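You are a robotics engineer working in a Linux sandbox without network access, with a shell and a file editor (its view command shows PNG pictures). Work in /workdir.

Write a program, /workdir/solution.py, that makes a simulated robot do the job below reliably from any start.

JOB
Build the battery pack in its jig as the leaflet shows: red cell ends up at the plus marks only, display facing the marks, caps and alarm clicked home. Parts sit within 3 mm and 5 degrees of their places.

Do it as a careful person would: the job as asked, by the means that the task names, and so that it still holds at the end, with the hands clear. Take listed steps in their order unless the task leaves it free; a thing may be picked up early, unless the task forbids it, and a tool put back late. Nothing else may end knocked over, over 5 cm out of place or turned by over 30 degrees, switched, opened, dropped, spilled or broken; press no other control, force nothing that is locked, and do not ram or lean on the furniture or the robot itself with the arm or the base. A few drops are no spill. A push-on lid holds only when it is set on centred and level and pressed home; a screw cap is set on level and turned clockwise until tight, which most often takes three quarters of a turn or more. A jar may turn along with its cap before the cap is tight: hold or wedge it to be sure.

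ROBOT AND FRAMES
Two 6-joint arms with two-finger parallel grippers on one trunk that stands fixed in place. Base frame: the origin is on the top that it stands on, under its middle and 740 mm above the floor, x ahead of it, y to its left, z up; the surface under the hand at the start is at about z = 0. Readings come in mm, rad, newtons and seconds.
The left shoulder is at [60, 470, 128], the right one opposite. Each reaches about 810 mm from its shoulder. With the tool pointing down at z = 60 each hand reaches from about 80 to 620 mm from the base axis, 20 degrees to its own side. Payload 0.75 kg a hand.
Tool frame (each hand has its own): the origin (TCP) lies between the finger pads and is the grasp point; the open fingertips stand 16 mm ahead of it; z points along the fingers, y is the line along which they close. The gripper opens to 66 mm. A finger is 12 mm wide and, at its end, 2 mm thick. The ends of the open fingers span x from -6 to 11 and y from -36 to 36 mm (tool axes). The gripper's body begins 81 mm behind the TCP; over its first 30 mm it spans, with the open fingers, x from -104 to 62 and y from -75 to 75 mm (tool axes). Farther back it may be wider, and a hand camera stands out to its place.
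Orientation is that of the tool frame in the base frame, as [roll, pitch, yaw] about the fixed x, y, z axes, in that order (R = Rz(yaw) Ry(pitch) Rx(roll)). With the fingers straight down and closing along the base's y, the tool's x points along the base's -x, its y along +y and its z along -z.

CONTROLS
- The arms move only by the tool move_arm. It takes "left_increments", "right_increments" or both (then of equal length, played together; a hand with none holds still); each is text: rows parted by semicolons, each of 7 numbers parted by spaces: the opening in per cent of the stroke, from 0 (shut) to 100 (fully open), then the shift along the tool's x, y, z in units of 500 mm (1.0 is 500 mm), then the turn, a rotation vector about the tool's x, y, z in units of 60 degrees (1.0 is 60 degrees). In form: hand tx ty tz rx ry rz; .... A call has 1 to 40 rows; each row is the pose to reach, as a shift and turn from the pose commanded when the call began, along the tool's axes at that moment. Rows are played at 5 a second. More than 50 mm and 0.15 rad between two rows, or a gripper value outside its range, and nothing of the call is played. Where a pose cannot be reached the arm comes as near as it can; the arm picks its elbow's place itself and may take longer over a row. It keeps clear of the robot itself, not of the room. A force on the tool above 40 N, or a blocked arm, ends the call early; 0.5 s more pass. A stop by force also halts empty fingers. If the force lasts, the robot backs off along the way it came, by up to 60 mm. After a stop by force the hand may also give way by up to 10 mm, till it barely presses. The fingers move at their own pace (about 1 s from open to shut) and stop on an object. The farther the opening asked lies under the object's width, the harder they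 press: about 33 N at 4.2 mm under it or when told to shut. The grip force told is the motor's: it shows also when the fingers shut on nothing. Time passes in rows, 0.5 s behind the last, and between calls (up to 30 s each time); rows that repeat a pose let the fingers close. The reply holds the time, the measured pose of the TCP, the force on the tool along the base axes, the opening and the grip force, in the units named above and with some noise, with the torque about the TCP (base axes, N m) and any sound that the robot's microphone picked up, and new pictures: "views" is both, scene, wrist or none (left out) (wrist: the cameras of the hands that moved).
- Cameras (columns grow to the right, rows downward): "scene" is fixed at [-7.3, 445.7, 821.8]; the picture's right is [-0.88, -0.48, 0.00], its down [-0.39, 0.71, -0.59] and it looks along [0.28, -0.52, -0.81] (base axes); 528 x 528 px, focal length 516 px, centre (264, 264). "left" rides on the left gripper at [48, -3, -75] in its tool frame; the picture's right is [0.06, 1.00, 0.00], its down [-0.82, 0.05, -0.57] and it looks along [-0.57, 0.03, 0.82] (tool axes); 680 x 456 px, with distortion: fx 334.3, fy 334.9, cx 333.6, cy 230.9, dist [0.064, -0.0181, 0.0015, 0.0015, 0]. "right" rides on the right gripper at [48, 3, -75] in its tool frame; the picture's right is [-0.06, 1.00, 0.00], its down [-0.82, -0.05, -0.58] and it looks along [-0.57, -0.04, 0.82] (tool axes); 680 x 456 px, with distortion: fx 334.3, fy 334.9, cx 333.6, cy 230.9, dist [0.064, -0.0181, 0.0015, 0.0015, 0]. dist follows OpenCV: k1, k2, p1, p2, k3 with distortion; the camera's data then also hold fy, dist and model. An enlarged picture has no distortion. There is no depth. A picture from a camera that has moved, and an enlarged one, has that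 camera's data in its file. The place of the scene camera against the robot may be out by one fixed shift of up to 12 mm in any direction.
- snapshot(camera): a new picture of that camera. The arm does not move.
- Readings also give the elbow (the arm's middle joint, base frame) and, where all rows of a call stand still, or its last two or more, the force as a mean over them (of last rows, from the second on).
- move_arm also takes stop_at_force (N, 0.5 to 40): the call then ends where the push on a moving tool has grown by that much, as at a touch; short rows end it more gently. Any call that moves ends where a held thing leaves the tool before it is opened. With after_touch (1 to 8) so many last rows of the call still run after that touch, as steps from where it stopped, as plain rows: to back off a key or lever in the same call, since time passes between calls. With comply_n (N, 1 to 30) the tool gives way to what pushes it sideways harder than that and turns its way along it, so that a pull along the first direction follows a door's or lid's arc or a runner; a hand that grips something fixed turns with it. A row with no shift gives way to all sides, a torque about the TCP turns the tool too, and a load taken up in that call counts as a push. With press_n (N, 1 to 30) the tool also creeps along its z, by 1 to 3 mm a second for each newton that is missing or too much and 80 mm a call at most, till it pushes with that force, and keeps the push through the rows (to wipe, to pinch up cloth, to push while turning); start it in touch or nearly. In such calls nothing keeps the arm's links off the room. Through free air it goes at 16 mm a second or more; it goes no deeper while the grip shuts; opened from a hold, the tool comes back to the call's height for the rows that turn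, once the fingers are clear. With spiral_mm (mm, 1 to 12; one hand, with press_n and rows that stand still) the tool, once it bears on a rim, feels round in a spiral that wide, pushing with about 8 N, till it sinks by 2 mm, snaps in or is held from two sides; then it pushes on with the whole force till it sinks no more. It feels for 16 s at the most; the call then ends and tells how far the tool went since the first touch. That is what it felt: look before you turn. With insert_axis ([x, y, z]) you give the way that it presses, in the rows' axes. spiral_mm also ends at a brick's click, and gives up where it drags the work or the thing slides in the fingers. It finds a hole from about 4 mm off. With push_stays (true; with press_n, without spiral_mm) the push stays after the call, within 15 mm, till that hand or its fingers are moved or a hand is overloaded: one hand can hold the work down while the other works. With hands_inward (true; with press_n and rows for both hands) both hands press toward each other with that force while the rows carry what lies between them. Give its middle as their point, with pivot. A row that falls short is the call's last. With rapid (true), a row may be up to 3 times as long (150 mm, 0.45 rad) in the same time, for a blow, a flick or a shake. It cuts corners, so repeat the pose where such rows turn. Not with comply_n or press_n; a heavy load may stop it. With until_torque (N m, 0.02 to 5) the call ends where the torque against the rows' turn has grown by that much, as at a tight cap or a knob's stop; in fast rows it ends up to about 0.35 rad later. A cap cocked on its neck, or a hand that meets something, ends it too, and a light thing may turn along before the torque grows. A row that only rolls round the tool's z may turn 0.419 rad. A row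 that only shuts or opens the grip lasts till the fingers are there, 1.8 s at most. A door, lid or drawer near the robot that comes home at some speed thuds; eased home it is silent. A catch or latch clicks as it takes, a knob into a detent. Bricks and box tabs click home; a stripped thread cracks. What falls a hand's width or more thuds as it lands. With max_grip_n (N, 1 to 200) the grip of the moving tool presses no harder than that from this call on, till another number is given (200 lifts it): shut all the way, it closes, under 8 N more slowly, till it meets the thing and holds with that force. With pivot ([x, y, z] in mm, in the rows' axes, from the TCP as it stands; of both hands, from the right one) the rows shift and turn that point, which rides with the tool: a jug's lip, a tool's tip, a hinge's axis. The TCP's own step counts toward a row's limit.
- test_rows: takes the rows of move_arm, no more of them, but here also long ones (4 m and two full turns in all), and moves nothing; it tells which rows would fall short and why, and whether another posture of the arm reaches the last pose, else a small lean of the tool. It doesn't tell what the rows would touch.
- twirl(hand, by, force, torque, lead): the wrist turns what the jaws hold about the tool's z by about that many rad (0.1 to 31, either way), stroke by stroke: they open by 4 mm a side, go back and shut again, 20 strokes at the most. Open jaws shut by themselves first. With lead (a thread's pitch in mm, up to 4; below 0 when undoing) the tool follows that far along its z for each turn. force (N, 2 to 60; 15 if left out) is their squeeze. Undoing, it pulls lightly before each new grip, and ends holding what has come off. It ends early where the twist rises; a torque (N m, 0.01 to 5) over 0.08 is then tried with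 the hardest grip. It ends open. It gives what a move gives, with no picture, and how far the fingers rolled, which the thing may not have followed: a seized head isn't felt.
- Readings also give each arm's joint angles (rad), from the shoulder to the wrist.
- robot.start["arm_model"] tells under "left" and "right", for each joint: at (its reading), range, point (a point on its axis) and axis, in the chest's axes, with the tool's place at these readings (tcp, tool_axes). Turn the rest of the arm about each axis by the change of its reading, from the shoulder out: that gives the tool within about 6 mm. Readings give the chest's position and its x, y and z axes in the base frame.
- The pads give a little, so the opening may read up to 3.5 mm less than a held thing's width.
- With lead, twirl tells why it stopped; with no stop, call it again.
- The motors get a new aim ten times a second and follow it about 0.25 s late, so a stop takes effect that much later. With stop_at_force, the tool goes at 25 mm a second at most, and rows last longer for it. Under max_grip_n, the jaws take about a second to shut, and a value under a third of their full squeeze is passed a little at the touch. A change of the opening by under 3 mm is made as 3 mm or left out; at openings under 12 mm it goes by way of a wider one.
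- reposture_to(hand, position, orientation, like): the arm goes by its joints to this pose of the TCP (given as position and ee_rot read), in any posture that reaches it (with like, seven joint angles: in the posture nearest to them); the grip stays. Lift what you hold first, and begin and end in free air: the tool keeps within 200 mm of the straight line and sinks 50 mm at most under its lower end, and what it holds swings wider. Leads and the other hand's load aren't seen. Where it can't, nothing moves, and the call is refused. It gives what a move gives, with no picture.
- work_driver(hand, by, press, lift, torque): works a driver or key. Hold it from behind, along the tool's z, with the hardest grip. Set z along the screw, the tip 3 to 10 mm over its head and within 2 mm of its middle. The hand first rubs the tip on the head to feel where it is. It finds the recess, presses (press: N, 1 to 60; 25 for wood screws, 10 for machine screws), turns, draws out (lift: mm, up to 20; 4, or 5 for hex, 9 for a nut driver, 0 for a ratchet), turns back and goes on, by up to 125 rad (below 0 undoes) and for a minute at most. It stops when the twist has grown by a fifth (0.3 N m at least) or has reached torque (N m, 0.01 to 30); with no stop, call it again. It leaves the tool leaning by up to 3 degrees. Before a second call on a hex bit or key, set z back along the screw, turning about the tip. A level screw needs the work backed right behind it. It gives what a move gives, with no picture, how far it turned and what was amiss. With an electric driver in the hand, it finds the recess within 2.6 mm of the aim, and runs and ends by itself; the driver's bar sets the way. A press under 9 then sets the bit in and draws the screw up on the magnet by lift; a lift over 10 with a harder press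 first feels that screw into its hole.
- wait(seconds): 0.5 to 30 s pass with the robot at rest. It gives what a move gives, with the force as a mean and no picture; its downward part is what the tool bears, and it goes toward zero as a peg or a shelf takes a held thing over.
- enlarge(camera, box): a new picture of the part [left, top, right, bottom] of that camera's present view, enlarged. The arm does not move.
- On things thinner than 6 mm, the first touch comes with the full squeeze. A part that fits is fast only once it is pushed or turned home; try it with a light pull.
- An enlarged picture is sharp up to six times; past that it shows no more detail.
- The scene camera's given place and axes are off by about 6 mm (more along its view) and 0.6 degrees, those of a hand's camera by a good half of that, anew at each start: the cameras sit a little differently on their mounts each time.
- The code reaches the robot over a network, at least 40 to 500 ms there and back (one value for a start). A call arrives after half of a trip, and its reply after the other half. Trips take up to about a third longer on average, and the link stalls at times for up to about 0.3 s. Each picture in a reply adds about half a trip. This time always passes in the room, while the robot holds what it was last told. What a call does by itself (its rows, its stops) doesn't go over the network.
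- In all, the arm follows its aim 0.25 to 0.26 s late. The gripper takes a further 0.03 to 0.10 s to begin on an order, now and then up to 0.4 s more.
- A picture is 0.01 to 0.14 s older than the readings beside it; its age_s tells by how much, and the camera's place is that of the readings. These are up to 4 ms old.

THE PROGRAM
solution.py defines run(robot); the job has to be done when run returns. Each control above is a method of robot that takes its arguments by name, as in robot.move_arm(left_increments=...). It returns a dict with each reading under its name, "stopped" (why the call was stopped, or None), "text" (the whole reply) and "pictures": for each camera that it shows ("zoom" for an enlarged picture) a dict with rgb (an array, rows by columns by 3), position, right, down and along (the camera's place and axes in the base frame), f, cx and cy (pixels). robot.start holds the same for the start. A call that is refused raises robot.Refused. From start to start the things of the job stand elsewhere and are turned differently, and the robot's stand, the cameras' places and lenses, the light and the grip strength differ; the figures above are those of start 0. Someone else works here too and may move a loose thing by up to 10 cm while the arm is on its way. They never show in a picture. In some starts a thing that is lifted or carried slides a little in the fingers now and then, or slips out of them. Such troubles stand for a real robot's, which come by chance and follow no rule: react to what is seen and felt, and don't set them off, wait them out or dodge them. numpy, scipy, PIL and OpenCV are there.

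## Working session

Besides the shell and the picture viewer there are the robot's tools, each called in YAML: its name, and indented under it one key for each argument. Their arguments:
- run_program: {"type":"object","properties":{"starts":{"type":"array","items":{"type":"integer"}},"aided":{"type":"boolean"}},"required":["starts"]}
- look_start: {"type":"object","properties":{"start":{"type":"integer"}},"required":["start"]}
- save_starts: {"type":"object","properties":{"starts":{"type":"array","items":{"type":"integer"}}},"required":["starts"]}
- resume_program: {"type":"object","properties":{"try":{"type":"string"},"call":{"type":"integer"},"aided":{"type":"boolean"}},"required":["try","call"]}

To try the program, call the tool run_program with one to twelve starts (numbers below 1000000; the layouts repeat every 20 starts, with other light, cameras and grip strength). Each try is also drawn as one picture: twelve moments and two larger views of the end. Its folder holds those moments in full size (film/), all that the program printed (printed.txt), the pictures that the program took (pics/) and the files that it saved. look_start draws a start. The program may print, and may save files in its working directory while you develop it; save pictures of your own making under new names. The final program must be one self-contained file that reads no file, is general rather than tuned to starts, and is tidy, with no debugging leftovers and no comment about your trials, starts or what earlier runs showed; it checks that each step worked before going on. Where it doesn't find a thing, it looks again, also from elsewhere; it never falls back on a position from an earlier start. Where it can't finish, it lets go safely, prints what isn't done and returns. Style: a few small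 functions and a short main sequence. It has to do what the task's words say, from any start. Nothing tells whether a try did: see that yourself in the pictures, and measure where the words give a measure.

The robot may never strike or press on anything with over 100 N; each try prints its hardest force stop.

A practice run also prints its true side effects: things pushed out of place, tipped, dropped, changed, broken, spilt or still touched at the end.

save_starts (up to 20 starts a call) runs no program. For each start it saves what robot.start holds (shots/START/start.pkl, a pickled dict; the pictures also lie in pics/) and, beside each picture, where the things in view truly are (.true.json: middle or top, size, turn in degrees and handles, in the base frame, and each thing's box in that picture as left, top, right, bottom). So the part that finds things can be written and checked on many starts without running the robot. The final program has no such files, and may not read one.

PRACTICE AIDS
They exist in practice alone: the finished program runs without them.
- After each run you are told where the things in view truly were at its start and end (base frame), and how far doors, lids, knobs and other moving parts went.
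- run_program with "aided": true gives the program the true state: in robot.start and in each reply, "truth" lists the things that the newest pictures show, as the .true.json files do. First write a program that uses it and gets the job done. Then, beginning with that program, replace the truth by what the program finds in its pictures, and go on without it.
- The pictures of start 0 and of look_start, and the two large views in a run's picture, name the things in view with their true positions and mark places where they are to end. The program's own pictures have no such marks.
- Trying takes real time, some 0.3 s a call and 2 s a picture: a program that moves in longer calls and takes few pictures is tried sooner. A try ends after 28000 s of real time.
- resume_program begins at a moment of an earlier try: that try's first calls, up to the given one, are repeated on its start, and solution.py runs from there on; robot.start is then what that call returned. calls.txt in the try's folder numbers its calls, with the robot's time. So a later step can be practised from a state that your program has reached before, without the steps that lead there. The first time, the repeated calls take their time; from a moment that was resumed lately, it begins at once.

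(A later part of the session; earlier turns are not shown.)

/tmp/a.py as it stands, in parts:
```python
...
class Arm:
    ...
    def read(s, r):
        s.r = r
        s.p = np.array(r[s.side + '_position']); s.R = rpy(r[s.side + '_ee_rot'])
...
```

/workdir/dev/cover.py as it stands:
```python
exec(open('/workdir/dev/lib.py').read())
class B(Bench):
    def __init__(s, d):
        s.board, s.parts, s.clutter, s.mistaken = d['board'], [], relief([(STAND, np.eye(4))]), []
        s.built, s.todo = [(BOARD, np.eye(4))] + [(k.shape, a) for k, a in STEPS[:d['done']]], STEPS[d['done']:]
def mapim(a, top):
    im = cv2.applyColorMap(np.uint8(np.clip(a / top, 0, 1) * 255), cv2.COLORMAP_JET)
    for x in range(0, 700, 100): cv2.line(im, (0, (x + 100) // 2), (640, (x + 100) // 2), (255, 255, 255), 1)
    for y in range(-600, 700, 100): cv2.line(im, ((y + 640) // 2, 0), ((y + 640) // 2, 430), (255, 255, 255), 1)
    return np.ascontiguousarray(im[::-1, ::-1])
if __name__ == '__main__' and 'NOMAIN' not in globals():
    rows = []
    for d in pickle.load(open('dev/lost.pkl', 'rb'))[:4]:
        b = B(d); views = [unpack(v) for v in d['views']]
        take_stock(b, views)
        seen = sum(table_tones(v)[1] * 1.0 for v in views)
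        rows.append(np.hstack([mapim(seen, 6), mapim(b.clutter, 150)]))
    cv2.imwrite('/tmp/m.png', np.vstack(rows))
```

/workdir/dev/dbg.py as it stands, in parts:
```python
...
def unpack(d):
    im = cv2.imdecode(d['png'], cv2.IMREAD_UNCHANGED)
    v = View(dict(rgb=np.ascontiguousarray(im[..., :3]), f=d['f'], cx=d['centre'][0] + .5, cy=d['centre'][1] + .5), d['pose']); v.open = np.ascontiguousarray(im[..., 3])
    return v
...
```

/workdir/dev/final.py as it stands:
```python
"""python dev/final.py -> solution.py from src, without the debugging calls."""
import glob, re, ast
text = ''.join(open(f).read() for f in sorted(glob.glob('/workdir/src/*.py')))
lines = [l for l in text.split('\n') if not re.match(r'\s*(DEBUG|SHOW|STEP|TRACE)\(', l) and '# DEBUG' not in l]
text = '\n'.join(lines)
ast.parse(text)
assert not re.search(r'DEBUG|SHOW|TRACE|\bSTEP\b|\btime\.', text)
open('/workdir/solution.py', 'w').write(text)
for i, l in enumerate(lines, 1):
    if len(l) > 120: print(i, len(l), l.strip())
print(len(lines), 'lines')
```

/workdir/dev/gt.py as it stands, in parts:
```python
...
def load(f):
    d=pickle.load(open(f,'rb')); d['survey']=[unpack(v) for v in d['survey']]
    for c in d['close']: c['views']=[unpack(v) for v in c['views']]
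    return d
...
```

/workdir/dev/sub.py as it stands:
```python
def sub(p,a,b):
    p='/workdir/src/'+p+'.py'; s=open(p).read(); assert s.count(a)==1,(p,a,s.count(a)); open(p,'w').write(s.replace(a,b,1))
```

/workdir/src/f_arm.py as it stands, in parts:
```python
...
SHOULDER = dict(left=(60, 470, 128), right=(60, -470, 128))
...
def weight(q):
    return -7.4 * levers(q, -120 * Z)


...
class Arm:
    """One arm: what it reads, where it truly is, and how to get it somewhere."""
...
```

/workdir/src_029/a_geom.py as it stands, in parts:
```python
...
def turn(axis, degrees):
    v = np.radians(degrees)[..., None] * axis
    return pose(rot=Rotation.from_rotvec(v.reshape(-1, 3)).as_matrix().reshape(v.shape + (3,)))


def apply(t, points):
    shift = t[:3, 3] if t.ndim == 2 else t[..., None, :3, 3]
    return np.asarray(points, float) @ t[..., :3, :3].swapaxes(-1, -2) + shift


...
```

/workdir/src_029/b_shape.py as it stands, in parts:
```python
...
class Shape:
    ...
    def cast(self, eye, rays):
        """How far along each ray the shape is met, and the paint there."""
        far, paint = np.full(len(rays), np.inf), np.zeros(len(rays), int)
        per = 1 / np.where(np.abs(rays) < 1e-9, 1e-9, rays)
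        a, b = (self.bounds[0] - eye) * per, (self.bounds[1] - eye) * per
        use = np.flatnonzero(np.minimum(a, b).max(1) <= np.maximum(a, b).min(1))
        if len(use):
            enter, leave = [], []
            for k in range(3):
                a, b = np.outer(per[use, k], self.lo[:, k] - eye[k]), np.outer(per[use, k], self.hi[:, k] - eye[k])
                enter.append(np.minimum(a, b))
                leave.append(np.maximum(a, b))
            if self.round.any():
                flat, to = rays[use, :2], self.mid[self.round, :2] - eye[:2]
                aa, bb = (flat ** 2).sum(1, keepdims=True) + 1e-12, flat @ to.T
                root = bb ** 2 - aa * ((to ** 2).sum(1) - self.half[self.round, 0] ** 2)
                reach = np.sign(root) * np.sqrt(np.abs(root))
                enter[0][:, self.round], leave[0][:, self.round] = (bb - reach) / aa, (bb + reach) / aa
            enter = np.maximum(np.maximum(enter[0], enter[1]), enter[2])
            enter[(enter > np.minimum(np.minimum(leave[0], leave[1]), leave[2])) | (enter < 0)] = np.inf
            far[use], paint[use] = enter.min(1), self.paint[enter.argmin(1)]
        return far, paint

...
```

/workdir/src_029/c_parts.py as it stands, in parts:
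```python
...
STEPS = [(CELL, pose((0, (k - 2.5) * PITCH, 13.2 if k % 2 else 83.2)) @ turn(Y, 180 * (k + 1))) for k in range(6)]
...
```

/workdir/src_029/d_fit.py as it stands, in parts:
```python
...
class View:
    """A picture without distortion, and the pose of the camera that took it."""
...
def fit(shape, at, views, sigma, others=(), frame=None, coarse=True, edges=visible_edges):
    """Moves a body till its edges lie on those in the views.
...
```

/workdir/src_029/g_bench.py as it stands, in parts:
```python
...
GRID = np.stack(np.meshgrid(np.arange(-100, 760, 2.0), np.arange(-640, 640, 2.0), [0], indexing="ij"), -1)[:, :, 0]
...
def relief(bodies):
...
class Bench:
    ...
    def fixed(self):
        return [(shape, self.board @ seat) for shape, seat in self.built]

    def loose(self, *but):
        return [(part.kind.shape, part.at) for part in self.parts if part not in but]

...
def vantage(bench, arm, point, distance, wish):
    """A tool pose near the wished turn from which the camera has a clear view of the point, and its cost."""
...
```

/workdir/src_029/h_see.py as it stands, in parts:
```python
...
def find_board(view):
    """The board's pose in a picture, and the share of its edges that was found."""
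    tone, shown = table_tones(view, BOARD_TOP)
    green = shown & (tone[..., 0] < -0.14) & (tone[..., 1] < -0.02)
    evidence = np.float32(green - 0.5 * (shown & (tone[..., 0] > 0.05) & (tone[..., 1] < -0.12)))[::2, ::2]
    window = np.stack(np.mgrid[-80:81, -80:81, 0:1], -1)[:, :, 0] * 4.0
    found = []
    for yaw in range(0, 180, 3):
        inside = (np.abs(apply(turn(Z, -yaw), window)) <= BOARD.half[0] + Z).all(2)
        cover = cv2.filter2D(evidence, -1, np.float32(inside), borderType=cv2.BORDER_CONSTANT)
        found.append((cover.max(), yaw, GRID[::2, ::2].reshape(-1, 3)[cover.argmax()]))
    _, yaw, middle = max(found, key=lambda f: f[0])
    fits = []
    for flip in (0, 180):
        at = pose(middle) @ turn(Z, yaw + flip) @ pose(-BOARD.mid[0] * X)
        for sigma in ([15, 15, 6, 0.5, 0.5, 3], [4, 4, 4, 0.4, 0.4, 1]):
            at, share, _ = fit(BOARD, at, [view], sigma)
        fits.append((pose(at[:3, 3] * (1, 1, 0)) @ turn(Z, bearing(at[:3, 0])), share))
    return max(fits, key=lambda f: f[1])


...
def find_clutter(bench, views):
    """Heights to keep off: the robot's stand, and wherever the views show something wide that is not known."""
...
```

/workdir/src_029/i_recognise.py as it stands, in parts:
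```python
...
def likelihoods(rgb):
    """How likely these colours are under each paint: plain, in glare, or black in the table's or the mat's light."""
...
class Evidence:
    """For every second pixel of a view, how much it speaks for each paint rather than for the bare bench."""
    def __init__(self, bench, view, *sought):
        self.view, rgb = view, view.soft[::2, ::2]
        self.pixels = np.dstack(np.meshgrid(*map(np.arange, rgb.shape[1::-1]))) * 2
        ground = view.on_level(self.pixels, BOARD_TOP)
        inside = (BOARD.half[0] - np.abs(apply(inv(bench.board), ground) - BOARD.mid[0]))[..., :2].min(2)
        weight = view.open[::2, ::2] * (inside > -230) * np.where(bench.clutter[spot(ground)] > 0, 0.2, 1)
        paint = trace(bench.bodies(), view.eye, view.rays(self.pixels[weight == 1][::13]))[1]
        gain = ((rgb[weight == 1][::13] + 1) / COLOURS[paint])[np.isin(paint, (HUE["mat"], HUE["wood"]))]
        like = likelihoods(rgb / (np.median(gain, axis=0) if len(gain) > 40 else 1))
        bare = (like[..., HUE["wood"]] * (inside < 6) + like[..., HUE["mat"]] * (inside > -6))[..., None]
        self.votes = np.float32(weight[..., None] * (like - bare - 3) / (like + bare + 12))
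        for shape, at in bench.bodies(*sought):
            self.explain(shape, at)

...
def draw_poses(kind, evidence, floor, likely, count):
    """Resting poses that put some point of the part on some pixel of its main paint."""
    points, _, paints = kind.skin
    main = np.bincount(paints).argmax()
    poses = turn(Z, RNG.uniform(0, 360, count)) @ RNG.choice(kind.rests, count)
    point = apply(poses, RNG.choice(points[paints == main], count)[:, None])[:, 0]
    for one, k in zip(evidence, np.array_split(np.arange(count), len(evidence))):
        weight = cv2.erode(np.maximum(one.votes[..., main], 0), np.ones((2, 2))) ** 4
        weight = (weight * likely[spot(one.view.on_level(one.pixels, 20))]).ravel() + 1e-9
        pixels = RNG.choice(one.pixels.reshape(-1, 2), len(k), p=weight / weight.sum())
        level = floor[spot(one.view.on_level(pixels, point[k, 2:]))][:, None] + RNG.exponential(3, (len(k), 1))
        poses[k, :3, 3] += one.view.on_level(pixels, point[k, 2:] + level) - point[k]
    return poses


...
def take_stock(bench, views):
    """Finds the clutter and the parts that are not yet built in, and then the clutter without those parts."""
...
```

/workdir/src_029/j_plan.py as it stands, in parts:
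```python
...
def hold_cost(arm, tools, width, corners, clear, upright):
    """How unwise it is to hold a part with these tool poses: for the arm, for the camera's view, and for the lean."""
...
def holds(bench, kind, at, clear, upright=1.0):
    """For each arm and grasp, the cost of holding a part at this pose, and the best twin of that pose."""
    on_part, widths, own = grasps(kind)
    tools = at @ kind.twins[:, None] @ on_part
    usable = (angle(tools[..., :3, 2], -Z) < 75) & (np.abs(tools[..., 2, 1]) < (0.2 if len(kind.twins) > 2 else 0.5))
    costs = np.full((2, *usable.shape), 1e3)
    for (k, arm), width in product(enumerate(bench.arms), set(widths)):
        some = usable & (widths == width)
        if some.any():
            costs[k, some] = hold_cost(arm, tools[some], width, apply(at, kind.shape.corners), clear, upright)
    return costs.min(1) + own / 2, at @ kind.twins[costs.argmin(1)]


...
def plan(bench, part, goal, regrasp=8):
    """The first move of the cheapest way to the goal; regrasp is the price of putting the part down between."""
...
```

```bash
cd /workdir && cat dev/replay.py; cat dev/dbg.py; cat dev/sub.py; ls -d runs/026* runs/028*
```

```text
"""Rebuilds the calibrated wide views of a run: python dev/replay.py run -> runs/run/views.pkl"""
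exec(open('/workdir/dev/lib.py').read())
run_='/workdir/runs/'+sys.argv[1]; C=pickle.load(open(run_+'/calls.pkl','rb'))
def reply(side,c,pic=None):
    at=pose(SHOULDER[side])@chain(c[3])[0]
    return {side+'_position':at[:3,3],side+'_ee_rot':Rotation.from_matrix(at[:3,:3]).as_euler('xyz'),side+'_gripper_width':c[6],side+'_wrist_force':c[4],'text':'','stopped':None,'pictures':{side:pic}}
P=sorted(glob.glob(run_+'/pics/*.png'),key=lambda f:int(os.path.basename(f).split('_')[0]))
DEBUG=lambda *a:None
class R: pass
arms={}
for side in SHOULDER:
    pic=loadpic(run_+'/pics/000_%s.png'%side); m=pose((48,-3 if side=='left' else 3,-75))
    S0=pickle.load(open('/workdir/shots/0/start.pkl','rb')); r0=pose(S0[side+'_position'],Rotation.from_euler('xyz',S0[side+'_ee_rot']).as_matrix())
    sm=inv(r0)@stated_pose(S0['pictures'][side]); read=stated_pose(pic)@inv(sm)
    r=R(); r.start=reply(side,(0,0,0,unchain(inv(pose(SHOULDER[side]))@read),0*Z,0,66.1),pic); arms[side]=Arm(r,side)
class B(Bench):
    def __init__(s): s.parts=[]; s.arms=list(arms.values()); s.board=None
bench=B(); out=[]
for f in P[3:]:
    side=f[:-4].split('_')[-1]; n=int(os.path.basename(f).split('_')[0])
    if side=='scene':
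        if bench.board is None: bench.board=find_board(View(loadpic(f)))[0]
        out.append((n,'scene',None,None))
    if side not in arms: continue
    arm=arms[side]; pic=loadpic(f)
    cs=[c for c in C if c[0]==side]; eyes=(pose(SHOULDER[side])@chain(np.array([c[3] for c in cs]))[0]@arm.stated_mount)[:,:3,3]
    c=cs[norm(eyes-pic['position'],axis=1).argmin()]
    c=list(c); c[3]=unchain(inv(arm.foot)@stated_pose(pic)@inv(arm.stated_mount))
    arm.note(reply(side,c,pic)); arm.look=lambda: arm.view(pic)
    out.append((n,side,pack(sight_board(bench,arm)),arm.q))
pickle.dump(dict(views=out,board=bench.board),open(run_+'/views.pkl','wb'))


import pickle, time
np.set_printoptions(precision=2, suppress=True, linewidth=170)
def DEBUG(*a):
    if globals().get('OFFLINE'): return print(*a)
    with open('debug.txt', 'a') as f: print(*a, file=f)
def pack(v):
    return dict(png=cv2.imencode('.png', np.dstack([v.rgb, v.open]))[1], f=v.f, centre=v.centre, pose=v.pose)
def unpack(d):
    im = cv2.imdecode(d['png'], cv2.IMREAD_UNCHANGED)
    v = View(dict(rgb=np.ascontiguousarray(im[..., :3]), f=d['f'], cx=d['centre'][0] + .5, cy=d['centre'][1] + .5), d['pose']); v.open = np.ascontiguousarray(im[..., 3])
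    return v
class Spy:
    def __init__(s, robot): s.robot, s.start, s.Refused, s.truth = robot, robot.start, robot.Refused, {}; s.keep(robot.start)
    def keep(s, r):
        for t in r.get('truth') or []: s.truth[(t['name'], tuple(t['centre']))] = t
        if r.get('truth'): s.last = r['truth']
        if 'scene' in (r.get('pictures') or {}): s.scene = r['pictures']['scene']
        return r
    def __getattr__(s, k): return lambda **kw: s.keep(getattr(s.robot, k)(**kw))

import re
def HEARD(r):
    m = re.findall(r'[^\n]*(?:click|sound|thud|heard)[^\n]*', r['text'], re.I)
    return ' | '.join(m)[:200]
SHOWN = [0]
def SHOW(views, bodies, others, **more):
    if globals().get('OFFLINE'): return
    view = views[-1]
    im = view.rgb[:, :, ::-1].copy(); im[view.open == 0] //= 2
    for s, at in bodies:
        for p in visible_edges(view, s, at, others)[1]:
            cv2.circle(im, tuple(np.int32(np.rint(p * 16))), 14, (255, 0, 255), -1, cv2.LINE_AA, 4)
    SHOWN[0] += 1; cv2.putText(im, str(SHOWN[0]), (5, 25), 0, 0.8, (255, 255, 255), 2)
    cv2.imwrite('show%03d.jpg' % SHOWN[0], im); DEBUG('  [show %d]' % SHOWN[0])
    pickle.dump(dict(view=pack(view), views=[pack(v) for v in views[:-1]], truth=getattr(SPY[0], 'last', None), **more, bodies=[(s.solids, at) for s, at in bodies], others=[(s.solids, at) for s, at in others]), open('show%03d.pkl' % SHOWN[0], 'wb'))
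CALLS, SPY, DUMPS = [], [], []
def DUMP(bench, views):
    if globals().get('OFFLINE'): return
    DUMPS.append(0); DEBUG('  [survey %d]' % len(DUMPS))
    pickle.dump(dict(views=[pack(v) for v in views], board=bench.board, done=len(bench.built) - 1, truth=getattr(SPY[0], 'last', None), scene=SPY[0].scene,
                     parts=[(p.kind.name, p.at) for p in bench.parts]), open('survey%d.pkl' % len(DUMPS), 'wb'))
def TRACE(arm):
    r = arm.reply
    CALLS.append((arm.side, r['t'], arm.aim.copy(), arm.q.copy(), arm.force, r[arm.side + '_moment'], arm.width, arm.sag.copy()))
    extra = [l for l in r['text'].split('\n') if l.strip() and not l.startswith(('left_', 'right_', 'chest', 't:', 'left joints', 'right joints'))]
    extra = [l for l in extra if '.png' not in l and 'so far' not in l]
    if extra or r['stopped']: DEBUG('  TEXT', r['t'], r['stopped'], extra)
def STEP(arm, miss, spin, barred):
    DEBUG('    step', miss, spin, arm.force, 'B' * int(barred))
if 'run' in globals() and not globals().get('OFFLINE'):
    real_run = run
    def run(robot):
        t0 = time.time()
        SPY.append(Spy(robot))
        try: real_run(SPY[0])
        finally:
            pickle.dump(CALLS, open('calls.pkl', 'wb')); DEBUG('END real %.0f cpu %.0f' % (time.time() - t0, time.process_time()))
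def sub(p,a,b):
    p='/workdir/src/'+p+'.py'; s=open(p).read(); assert s.count(a)==1,(p,a,s.count(a)); open(p,'w').write(s.replace(a,b,1))
runs/026_start304
runs/026_start320
runs/026_start323
runs/026_start325
runs/026_start327
runs/026_start331
runs/026_start332
runs/026_start335
runs/026_start336
runs/026_start337
runs/026_start339
runs/028_start401
runs/028_start408
```

```bash
cd /workdir && cat > dev/mem2.py <<'EOF'
import resource, tracemalloc
NOMAIN=1
exec(open('/workdir/dev/cover.py').read())
def DEBUG(*a): pass
d=pickle.load(open('runs/028_start401/survey1.pkl','rb'))
def peak(name,f):
    tracemalloc.reset_peak(); base=tracemalloc.get_traced_memory()[0]; t=time.process_time(); r=f()
    c,p=tracemalloc.get_traced_memory(); print('%-14s kept %.0f MB, peak +%.0f MB, %.1f s, maxrss %.0f'%(name,(c-base)/1e6,(p-base)/1e6,time.process_time()-t,resource.getrusage(0).ru_maxrss/1024),flush=True); return r
tracemalloc.start()
b=B(d); views=peak('views',lambda:[unpack(v) for v in d['views']])
class R: pass
r=R(); r.start=pickle.load(open('shots/0/start.pkl','rb')); r.start.setdefault('text','')
b.arms=peak('arms',lambda:[Arm(r,s) for s in SHOULDER])
peak('board',lambda:find_board(View(r.start['pictures']['scene'])))
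peak('relief',lambda:relief(b.fixed()))
peak('clutter',lambda:find_clutter(b,views))
peak('evidence',lambda:Evidence(b,views[0]))
peak('stock',lambda:take_stock(b,views))
print([(p.kind.name,np.rint(p.middle).tolist()) for p in b.parts])
peak('vantage',lambda:vantage(b,b.arms[0],b.parts[0].middle,200,turn(Y,160)))
peak('fit',lambda:fit(b.built,b.board,[views[0]],[12,12,12,4,4,4],b.loose(),views[0].pose,edges=group_edges))
for k,seat in STEPS[5:]:
    m=peak('plan '+k.name,lambda:plan(b,[p for p in b.parts if p.kind is k][0],b.board@seat,regrasp=-8)); print(m.cost)
EOF
python dev/mem2.py
```

```text
views          kept 79 MB, peak +84 MB, 0.3 s, maxrss 187
arms           kept 0 MB, peak +25 MB, 0.3 s, maxrss 215
board          kept 0 MB, peak +163 MB, 1.5 s, maxrss 341
relief         kept 1 MB, peak +168 MB, 0.1 s, maxrss 347
clutter        kept 1 MB, peak +168 MB, 0.9 s, maxrss 347
evidence       kept 6 MB, peak +94 MB, 0.5 s, maxrss 347
stock          kept 0 MB, peak +257 MB, 23.2 s, maxrss 444
[('cell', [256.0, 113.0, 45.0]), ('cell', [380.0, 142.0, 44.0]), ('cell', [255.0, 158.0, 45.0]), ('cell', [417.0, 170.0, 44.0]), ('cell', [314.0, 203.0, 46.0]), ('cell', [288.0, 270.0, 35.0]), ('spacer', [300.0, -307.0, 15.0]), ('contact board', [415.0, -140.0, 26.0]), ('lock cap', [83.0, -162.0, 8.0]), ('lock cap', [80.0, -97.0, 9.0]), ('alarm', [258.0, -188.0, 17.0]), ('socket cap', [121.0, -255.0, 8.0])]
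vantage        kept 0 MB, peak +168 MB, 0.1 s, maxrss 444
fit            kept 0 MB, peak +43 MB, 0.4 s, maxrss 444
plan cell      kept 1 MB, peak +186 MB, 6.6 s, maxrss 444
1.2015193156144415
plan spacer    kept 0 MB, peak +168 MB, 0.6 s, maxrss 444
21.480139628009
plan contact board kept 0 MB, peak +168 MB, 0.5 s, maxrss 444
4.024711860823517
plan lock cap  kept 0 MB, peak +168 MB, 5.0 s, maxrss 444
-12.706151948923416
plan lock cap  kept 0 MB, peak +168 MB, 5.0 s, maxrss 444
-13.732182722100937
plan alarm     kept 1 MB, peak +168 MB, 7.0 s, maxrss 444
-2.6550394935733053
plan socket cap kept 1 MB, peak +168 MB, 6.8 s, maxrss 444
-1.733697703905988
```

```bash
cd /workdir && cat > /tmp/e.py <<'EOF'
exec(open('/workdir/dev/sub.py').read())
sub('b_shape', '''        use = np.flatnonzero(np.minimum(a, b).max(1) <= np.maximum(a, b).min(1))
        if len(use):
            enter, leave = [], []
''', '''        near = np.flatnonzero(np.minimum(a, b).max(1) <= np.maximum(a, b).min(1))
        for first in range(0, len(near), 1000):
            use, enter, leave = near[first:first + 1000], [], []
''')
sub('i_recognise', '''        like = likelihoods(rgb / (np.median(gain, axis=0) if len(gain) > 40 else 1))
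''', '''        rgb = rgb / (np.median(gain, axis=0) if len(gain) > 40 else 1)
        like = np.concatenate([likelihoods(band) for band in np.array_split(rgb, 12)])
''')
sub('j_plan', '''        some = usable & (widths == width)
        if some.any():
            costs[k, some] = hold_cost(arm, tools[some], width, apply(at, kind.shape.corners), clear, upright)
''', '''        chosen = np.argwhere(usable & (widths == width))
        for first in range(0, len(chosen), 400):
            some = tuple(chosen[first:first + 400].T)
            costs[k][some] = hold_cost(arm, tools[some], width, apply(at, kind.shape.corners), clear, upright)
''')
EOF
python /tmp/e.py && python dev/mem2.py
```

```text
views          kept 79 MB, peak +84 MB, 0.3 s, maxrss 187
arms           kept 0 MB, peak +25 MB, 0.3 s, maxrss 215
board          kept 0 MB, peak +129 MB, 1.2 s, maxrss 309
relief         kept 1 MB, peak +8 MB, 0.1 s, maxrss 309
clutter        kept 1 MB, peak +37 MB, 0.8 s, maxrss 309
evidence       kept 6 MB, peak +33 MB, 0.4 s, maxrss 309
stock          kept 0 MB, peak +138 MB, 20.0 s, maxrss 341
[('cell', [256.0, 113.0, 45.0]), ('cell', [380.0, 142.0, 44.0]), ('cell', [255.0, 158.0, 45.0]), ('cell', [417.0, 170.0, 44.0]), ('cell', [314.0, 203.0, 46.0]), ('cell', [288.0, 270.0, 35.0]), ('spacer', [300.0, -307.0, 15.0]), ('contact board', [415.0, -140.0, 26.0]), ('lock cap', [83.0, -162.0, 8.0]), ('lock cap', [80.0, -97.0, 9.0]), ('alarm', [258.0, -188.0, 17.0]), ('socket cap', [121.0, -255.0, 8.0])]
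vantage        kept 0 MB, peak +17 MB, 0.1 s, maxrss 341
fit            kept 0 MB, peak +22 MB, 0.3 s, maxrss 341
plan cell      kept 1 MB, peak +40 MB, 9.6 s, maxrss 341
1.2015193156144415
plan spacer    kept 0 MB, peak +29 MB, 0.5 s, maxrss 341
21.480139628009
plan contact board kept 0 MB, peak +28 MB, 0.4 s, maxrss 341
4.024711860823517
plan lock cap  kept 0 MB, peak +33 MB, 7.3 s, maxrss 341
-12.706151948923416
plan lock cap  kept 0 MB, peak +33 MB, 7.1 s, maxrss 341
-13.732182722100937
plan alarm     kept 1 MB, peak +67 MB, 5.9 s, maxrss 341
-2.6550394935733053
plan socket cap kept 1 MB, peak +57 MB, 7.1 s, maxrss 341
-1.733697703905988
```

```bash
cd /workdir && cat > /tmp/e.py <<'EOF'
exec(open('/workdir/dev/sub.py').read())
sub('h_see', '''        found.append((cover.max(), yaw, GRID[::2, ::2].reshape(-1, 3)[cover.argmax()]))
''', '''        found.append((cover.max(), yaw, GRID[::2, ::2][np.unravel_index(cover.argmax(), cover.shape)]))
''')
sub('i_recognise', '''        self.pixels = np.dstack(np.meshgrid(*map(np.arange, rgb.shape[1::-1]))) * 2
''', '''        self.pixels = np.int16(np.dstack(np.meshgrid(*map(np.arange, rgb.shape[1::-1]))) * 2)
''')
sub('i_recognise', '''self.votes = np.float32(weight[..., None]''', '''self.votes = np.float16(weight[..., None]''')
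sub('i_recognise', '''cv2.erode(np.maximum(one.votes[..., main], 0), np.ones((2, 2))) ** 4''', '''cv2.erode(np.maximum(np.float32(one.votes[..., main]), 0), np.ones((2, 2))) ** 4''')
EOF
python /tmp/e.py && python dev/mem2.py && timeout 560 python dev/stock2.py
```

```text
views          kept 79 MB, peak +84 MB, 0.3 s, maxrss 187
arms           kept 0 MB, peak +25 MB, 0.3 s, maxrss 215
board          kept 0 MB, peak +30 MB, 1.3 s, maxrss 217
relief         kept 1 MB, peak +8 MB, 0.1 s, maxrss 217
clutter        kept 1 MB, peak +37 MB, 0.9 s, maxrss 234
evidence       kept 2 MB, peak +32 MB, 0.4 s, maxrss 234
stock          kept 0 MB, peak +88 MB, 22.3 s, maxrss 283
[('cell', [256.0, 113.0, 45.0]), ('cell', [380.0, 142.0, 44.0]), ('cell', [255.0, 158.0, 45.0]), ('cell', [417.0, 170.0, 44.0]), ('cell', [314.0, 203.0, 46.0]), ('cell', [288.0, 270.0, 35.0]), ('spacer', [301.0, -306.0, 15.0]), ('contact board', [415.0, -140.0, 26.0]), ('lock cap', [83.0, -162.0, 8.0]), ('lock cap', [79.0, -97.0, 8.0]), ('alarm', [258.0, -189.0, 17.0]), ('socket cap', [121.0, -255.0, 8.0])]
vantage        kept 0 MB, peak +17 MB, 0.1 s, maxrss 283
fit            kept 0 MB, peak +22 MB, 0.3 s, maxrss 283
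plan cell      kept 1 MB, peak +40 MB, 9.7 s, maxrss 283
1.2015193156144415
plan spacer    kept 0 MB, peak +29 MB, 0.6 s, maxrss 283
21.06134314720723
plan contact board kept 0 MB, peak +28 MB, 0.4 s, maxrss 283
4.024711860823517
plan lock cap  kept 0 MB, peak +33 MB, 8.7 s, maxrss 283
-12.277092321849775
plan lock cap  kept 0 MB, peak +33 MB, 8.4 s, maxrss 283
-13.303123095027296
plan alarm     kept 1 MB, peak +67 MB, 6.7 s, maxrss 283
-0.011557669423957861
plan socket cap kept 1 MB, peak +57 MB, 8.1 s, maxrss 283
-1.733697703905988
 0 16s 12 parts  low [(0.75, 0.58, 'cell'), (0.78, 0.92, 'contact board')]  ghosts [('lock cap', [303, -375]), ('alarm', [219, 201])]
 1 15s 12 parts cell@[318 289  11] e5 a7; alarm@[ 297 -211   25] e5 a0;  low [(0.65, 0.94, 'contact board'), (0.75, 0.3, 'cell')]  ghosts [('lock cap', [281, -366]), ('alarm', [225, 190])]
 2 15s 12 parts  low [(0.6, 0.44, 'lock cap'), (0.62, 1.27, 'contact board')]  ghosts [('lock cap', [273, -355]), ('alarm', [213, 204])]
 3 15s 12 parts  low [(0.66, 0.8, 'contact board'), (0.73, 0.25, 'cell')]  ghosts [('lock cap', [274, -357]), ('alarm', [507, -95])]
 4 15s 12 parts spacer@[ 323 -307   16] e3 a10;  low [(0.67, 0.87, 'contact board'), (0.74, 0.23, 'cell')]  ghosts [('lock cap', [280, -381]), ('alarm', [228, 200])]
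 5 15s 12 parts spacer@[ 339 -230   24] e2 a19;  low [(0.56, 0.79, 'contact board'), (0.79, 0.48, 'cell')]  ghosts [('lock cap', [243, -395]), ('alarm', [208, 198])]
 6 16s 12 parts  low [(0.68, 0.5, 'contact board'), (0.7, 0.31, 'cell')]  ghosts [('lock cap', [252, -412]), ('alarm', [201, 162])]
 7 16s 12 parts  low [(0.55, 0.77, 'contact board'), (0.78, 0.5, 'cell')]  ghosts [('lock cap', [271, -370]), ('alarm', [210, 200]), ('socket cap', [511, -60])]
 8 15s 12 parts contact board@[ 408 -123   30] e5 a1;  low [(0.66, 0.76, 'contact board'), (0.71, 0.19, 'cell')]  ghosts [('cell', [-5, 61]), ('lock cap', [252, -350]), ('alarm', [197, 210]), ('socket cap', [-31, 59])]
 9 15s 12 parts spacer@[191 -38  15] e6 a3; socket cap@[ 200 -260    9] e5 a0;  low [(0.61, 0.23, 'cell'), (0.69, 0.96, 'contact board')]  ghosts [('lock cap', [272, -367]), ('alarm', [220, 187]), ('socket cap', [524, -71])]
10 15s 12 parts contact board@[377 -23  28] e7 a3;  low [(0.66, 0.94, 'contact board'), (0.77, 0.76, 'cell')]  ghosts [('lock cap', [259, -364]), ('alarm', [201, 204])]
```

```bash
cd /workdir && cat dev/poles.py && python dev/poles.py runs/029_start41* runs/029_start428
```

```text
"""python dev/poles.py run... -> /tmp/m.png: the close-up after seating each cell, one row a run."""
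import sys, glob, os, cv2, numpy as np
rows=[]
for run in sys.argv[1:]:
    P=sorted(glob.glob(run+'/pics/*.png'),key=lambda f:int(os.path.basename(f).split('_')[0]))
    n=[int(os.path.basename(f).split('_')[0]) for f in P]
    S=[P[i] for i in range(1,len(P)) if 'zoom' in P[i] and 'zoom' in P[i-1] and n[i]-n[i-1]>22][:7]
    ims=[cv2.resize(cv2.imread(f),(210,141),interpolation=cv2.INTER_AREA) for f in S]
    for im,f in zip(ims,S): cv2.putText(im,run.split('start')[-1]+' '+os.path.basename(f).split('_')[0],(3,14),0,0.5,(255,255,255),2)
    rows.append(np.hstack(ims+[0*ims[0]]*(7-len(ims))))
cv2.imwrite('/tmp/m.png',np.vstack(rows))
```

View /tmp/m.png

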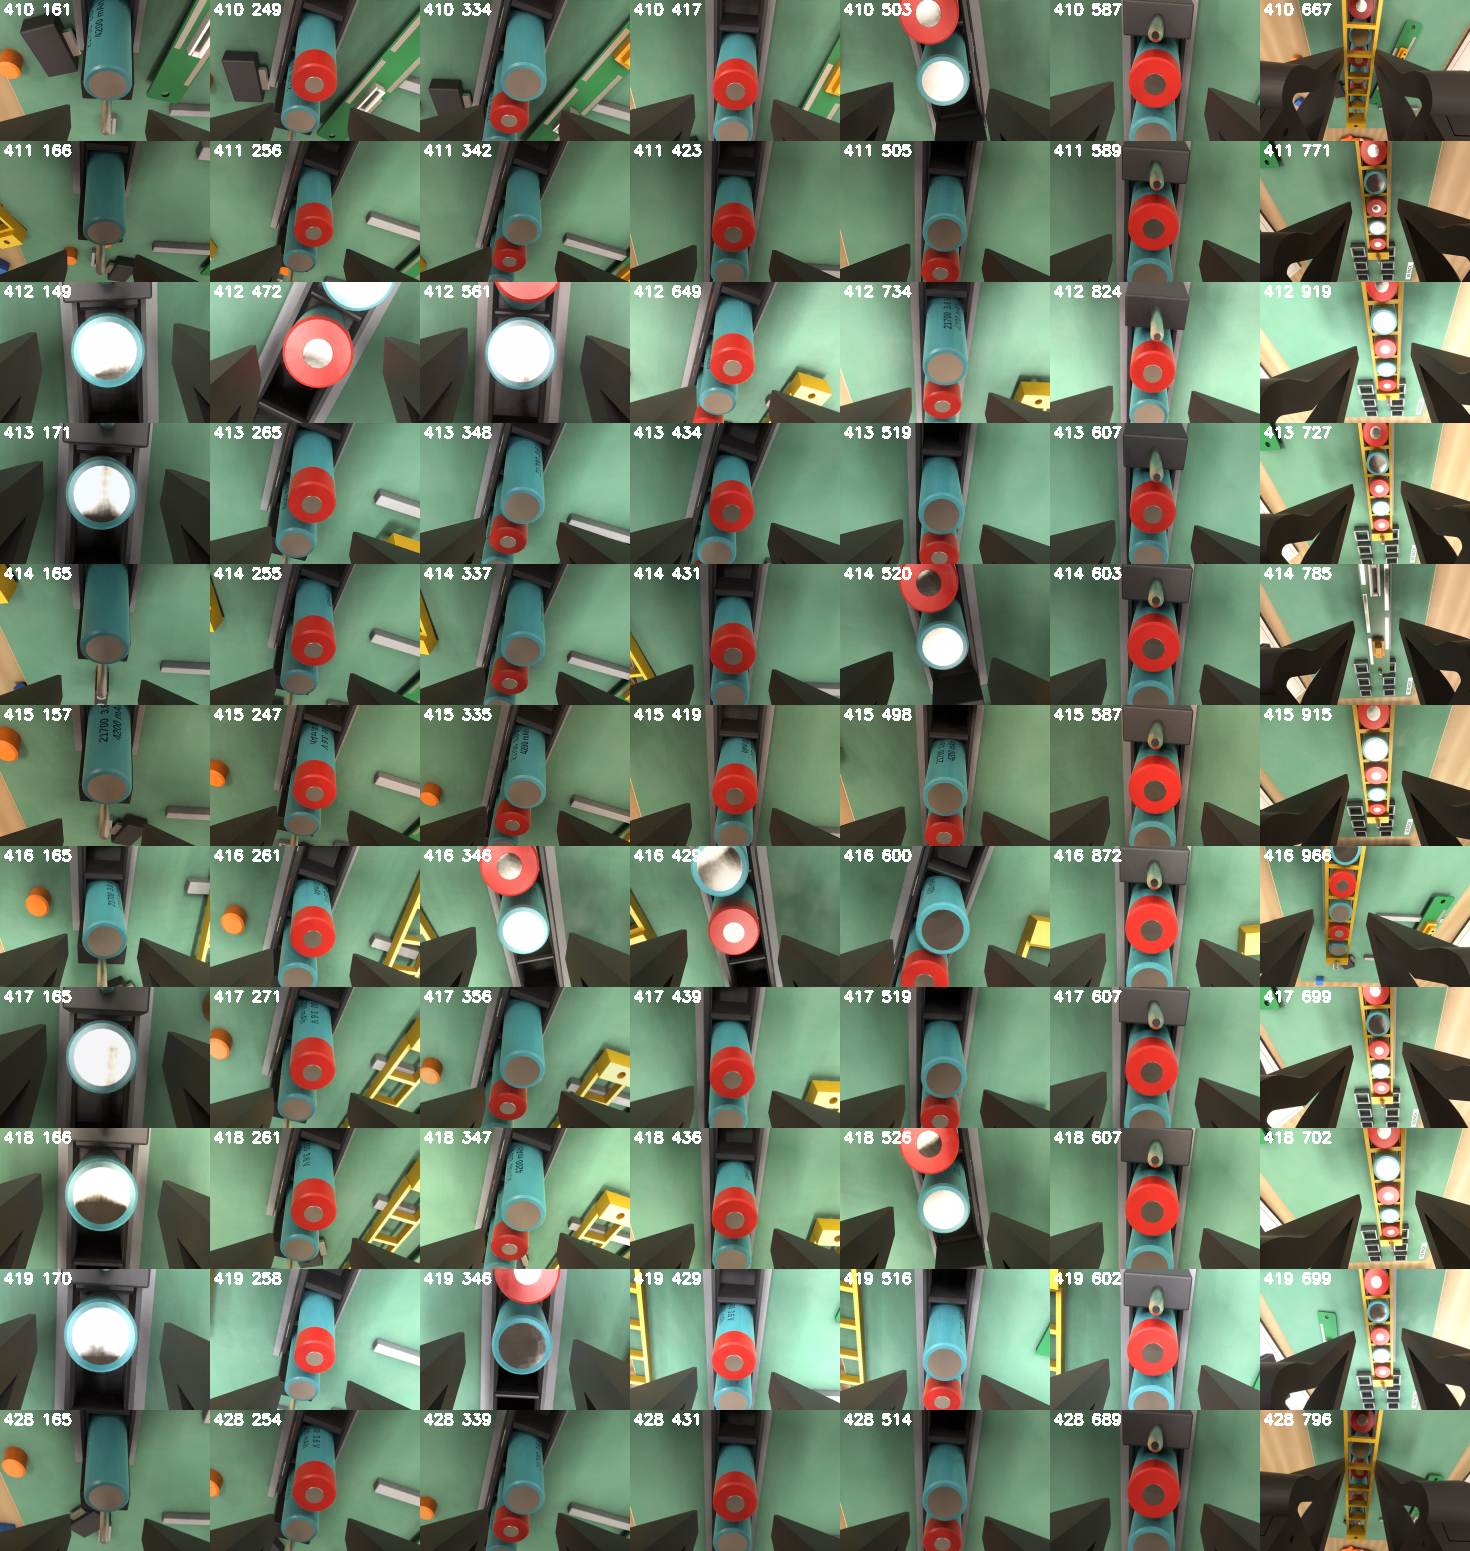

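```bash
cd /workdir && python dev/final.py && python dev/lint.py && md5sum solution.py && wc -l solution.py && diff dev/final_029.py solution.py; grep -n "DEBUG\|SHOW\|DUMP\|TRACE\|STEP(" solution.py | head
```

```text
1534 lines
undefined set()
long fit 30
long plumb 31
49d71ad0f6e2b720d35904fd54199514  solution.py
1533 solution.py
162,164c162,164
<         use = np.flatnonzero(np.minimum(a, b).max(1) <= np.maximum(a, b).min(1))
<         if len(use):
<             enter, leave = [], []
---
>         near = np.flatnonzero(np.minimum(a, b).max(1) <= np.maximum(a, b).min(1))
>         for first in range(0, len(near), 1000):
>             use, enter, leave = near[first:first + 1000], [], []
931c931
<         found.append((cover.max(), yaw, GRID[::2, ::2].reshape(-1, 3)[cover.argmax()]))
---
>         found.append((cover.max(), yaw, GRID[::2, ::2][np.unravel_index(cover.argmax(), cover.shape)]))
1015c1015
<         self.pixels = np.dstack(np.meshgrid(*map(np.arange, rgb.shape[1::-1]))) * 2
---
>         self.pixels = np.int16(np.dstack(np.meshgrid(*map(np.arange, rgb.shape[1::-1]))) * 2)
1021c1021,1022
<         like = likelihoods(rgb / (np.median(gain, axis=0) if len(gain) > 40 else 1))
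---
>         rgb = rgb / (np.median(gain, axis=0) if len(gain) > 40 else 1)
>         like = np.concatenate([likelihoods(band) for band in np.array_split(rgb, 12)])
1023c1024
<         self.votes = np.float32(weight[..., None] * (like - bare - 3) / (like + bare + 12))
---
>         self.votes = np.float16(weight[..., None] * (like - bare - 3) / (like + bare + 12))
1060c1061
<         weight = cv2.erode(np.maximum(one.votes[..., main], 0), np.ones((2, 2))) ** 4
---
>         weight = cv2.erode(np.maximum(np.float32(one.votes[..., main]), 0), np.ones((2, 2))) ** 4
1205,1207c1206,1209
<         some = usable & (widths == width)
<         if some.any():
<             costs[k, some] = hold_cost(arm, tools[some], width, apply(at, kind.shape.corners), clear, upright)
---
>         chosen = np.argwhere(usable & (widths == width))
>         for first in range(0, len(chosen), 400):
>             some = tuple(chosen[first:first + 400].T)
>             costs[k][some] = hold_cost(arm, tools[some], width, apply(at, kind.shape.corners), clear, upright)
```

```bash
cd /workdir && cp solution.py dev/final_030.py && cp -r src src_030 && (nohup sh -c 'for i in $(seq 1 900); do echo $(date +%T) $(free -m | awk "/Mem/{print \$3, \$7}") $(ps -eo rss --sort=-rss | sed -n "2,4p" | tr -s " \n" " "); sleep 5; done' > /tmp/mem.log 2>&1 &)
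```

```text
(no output)
```

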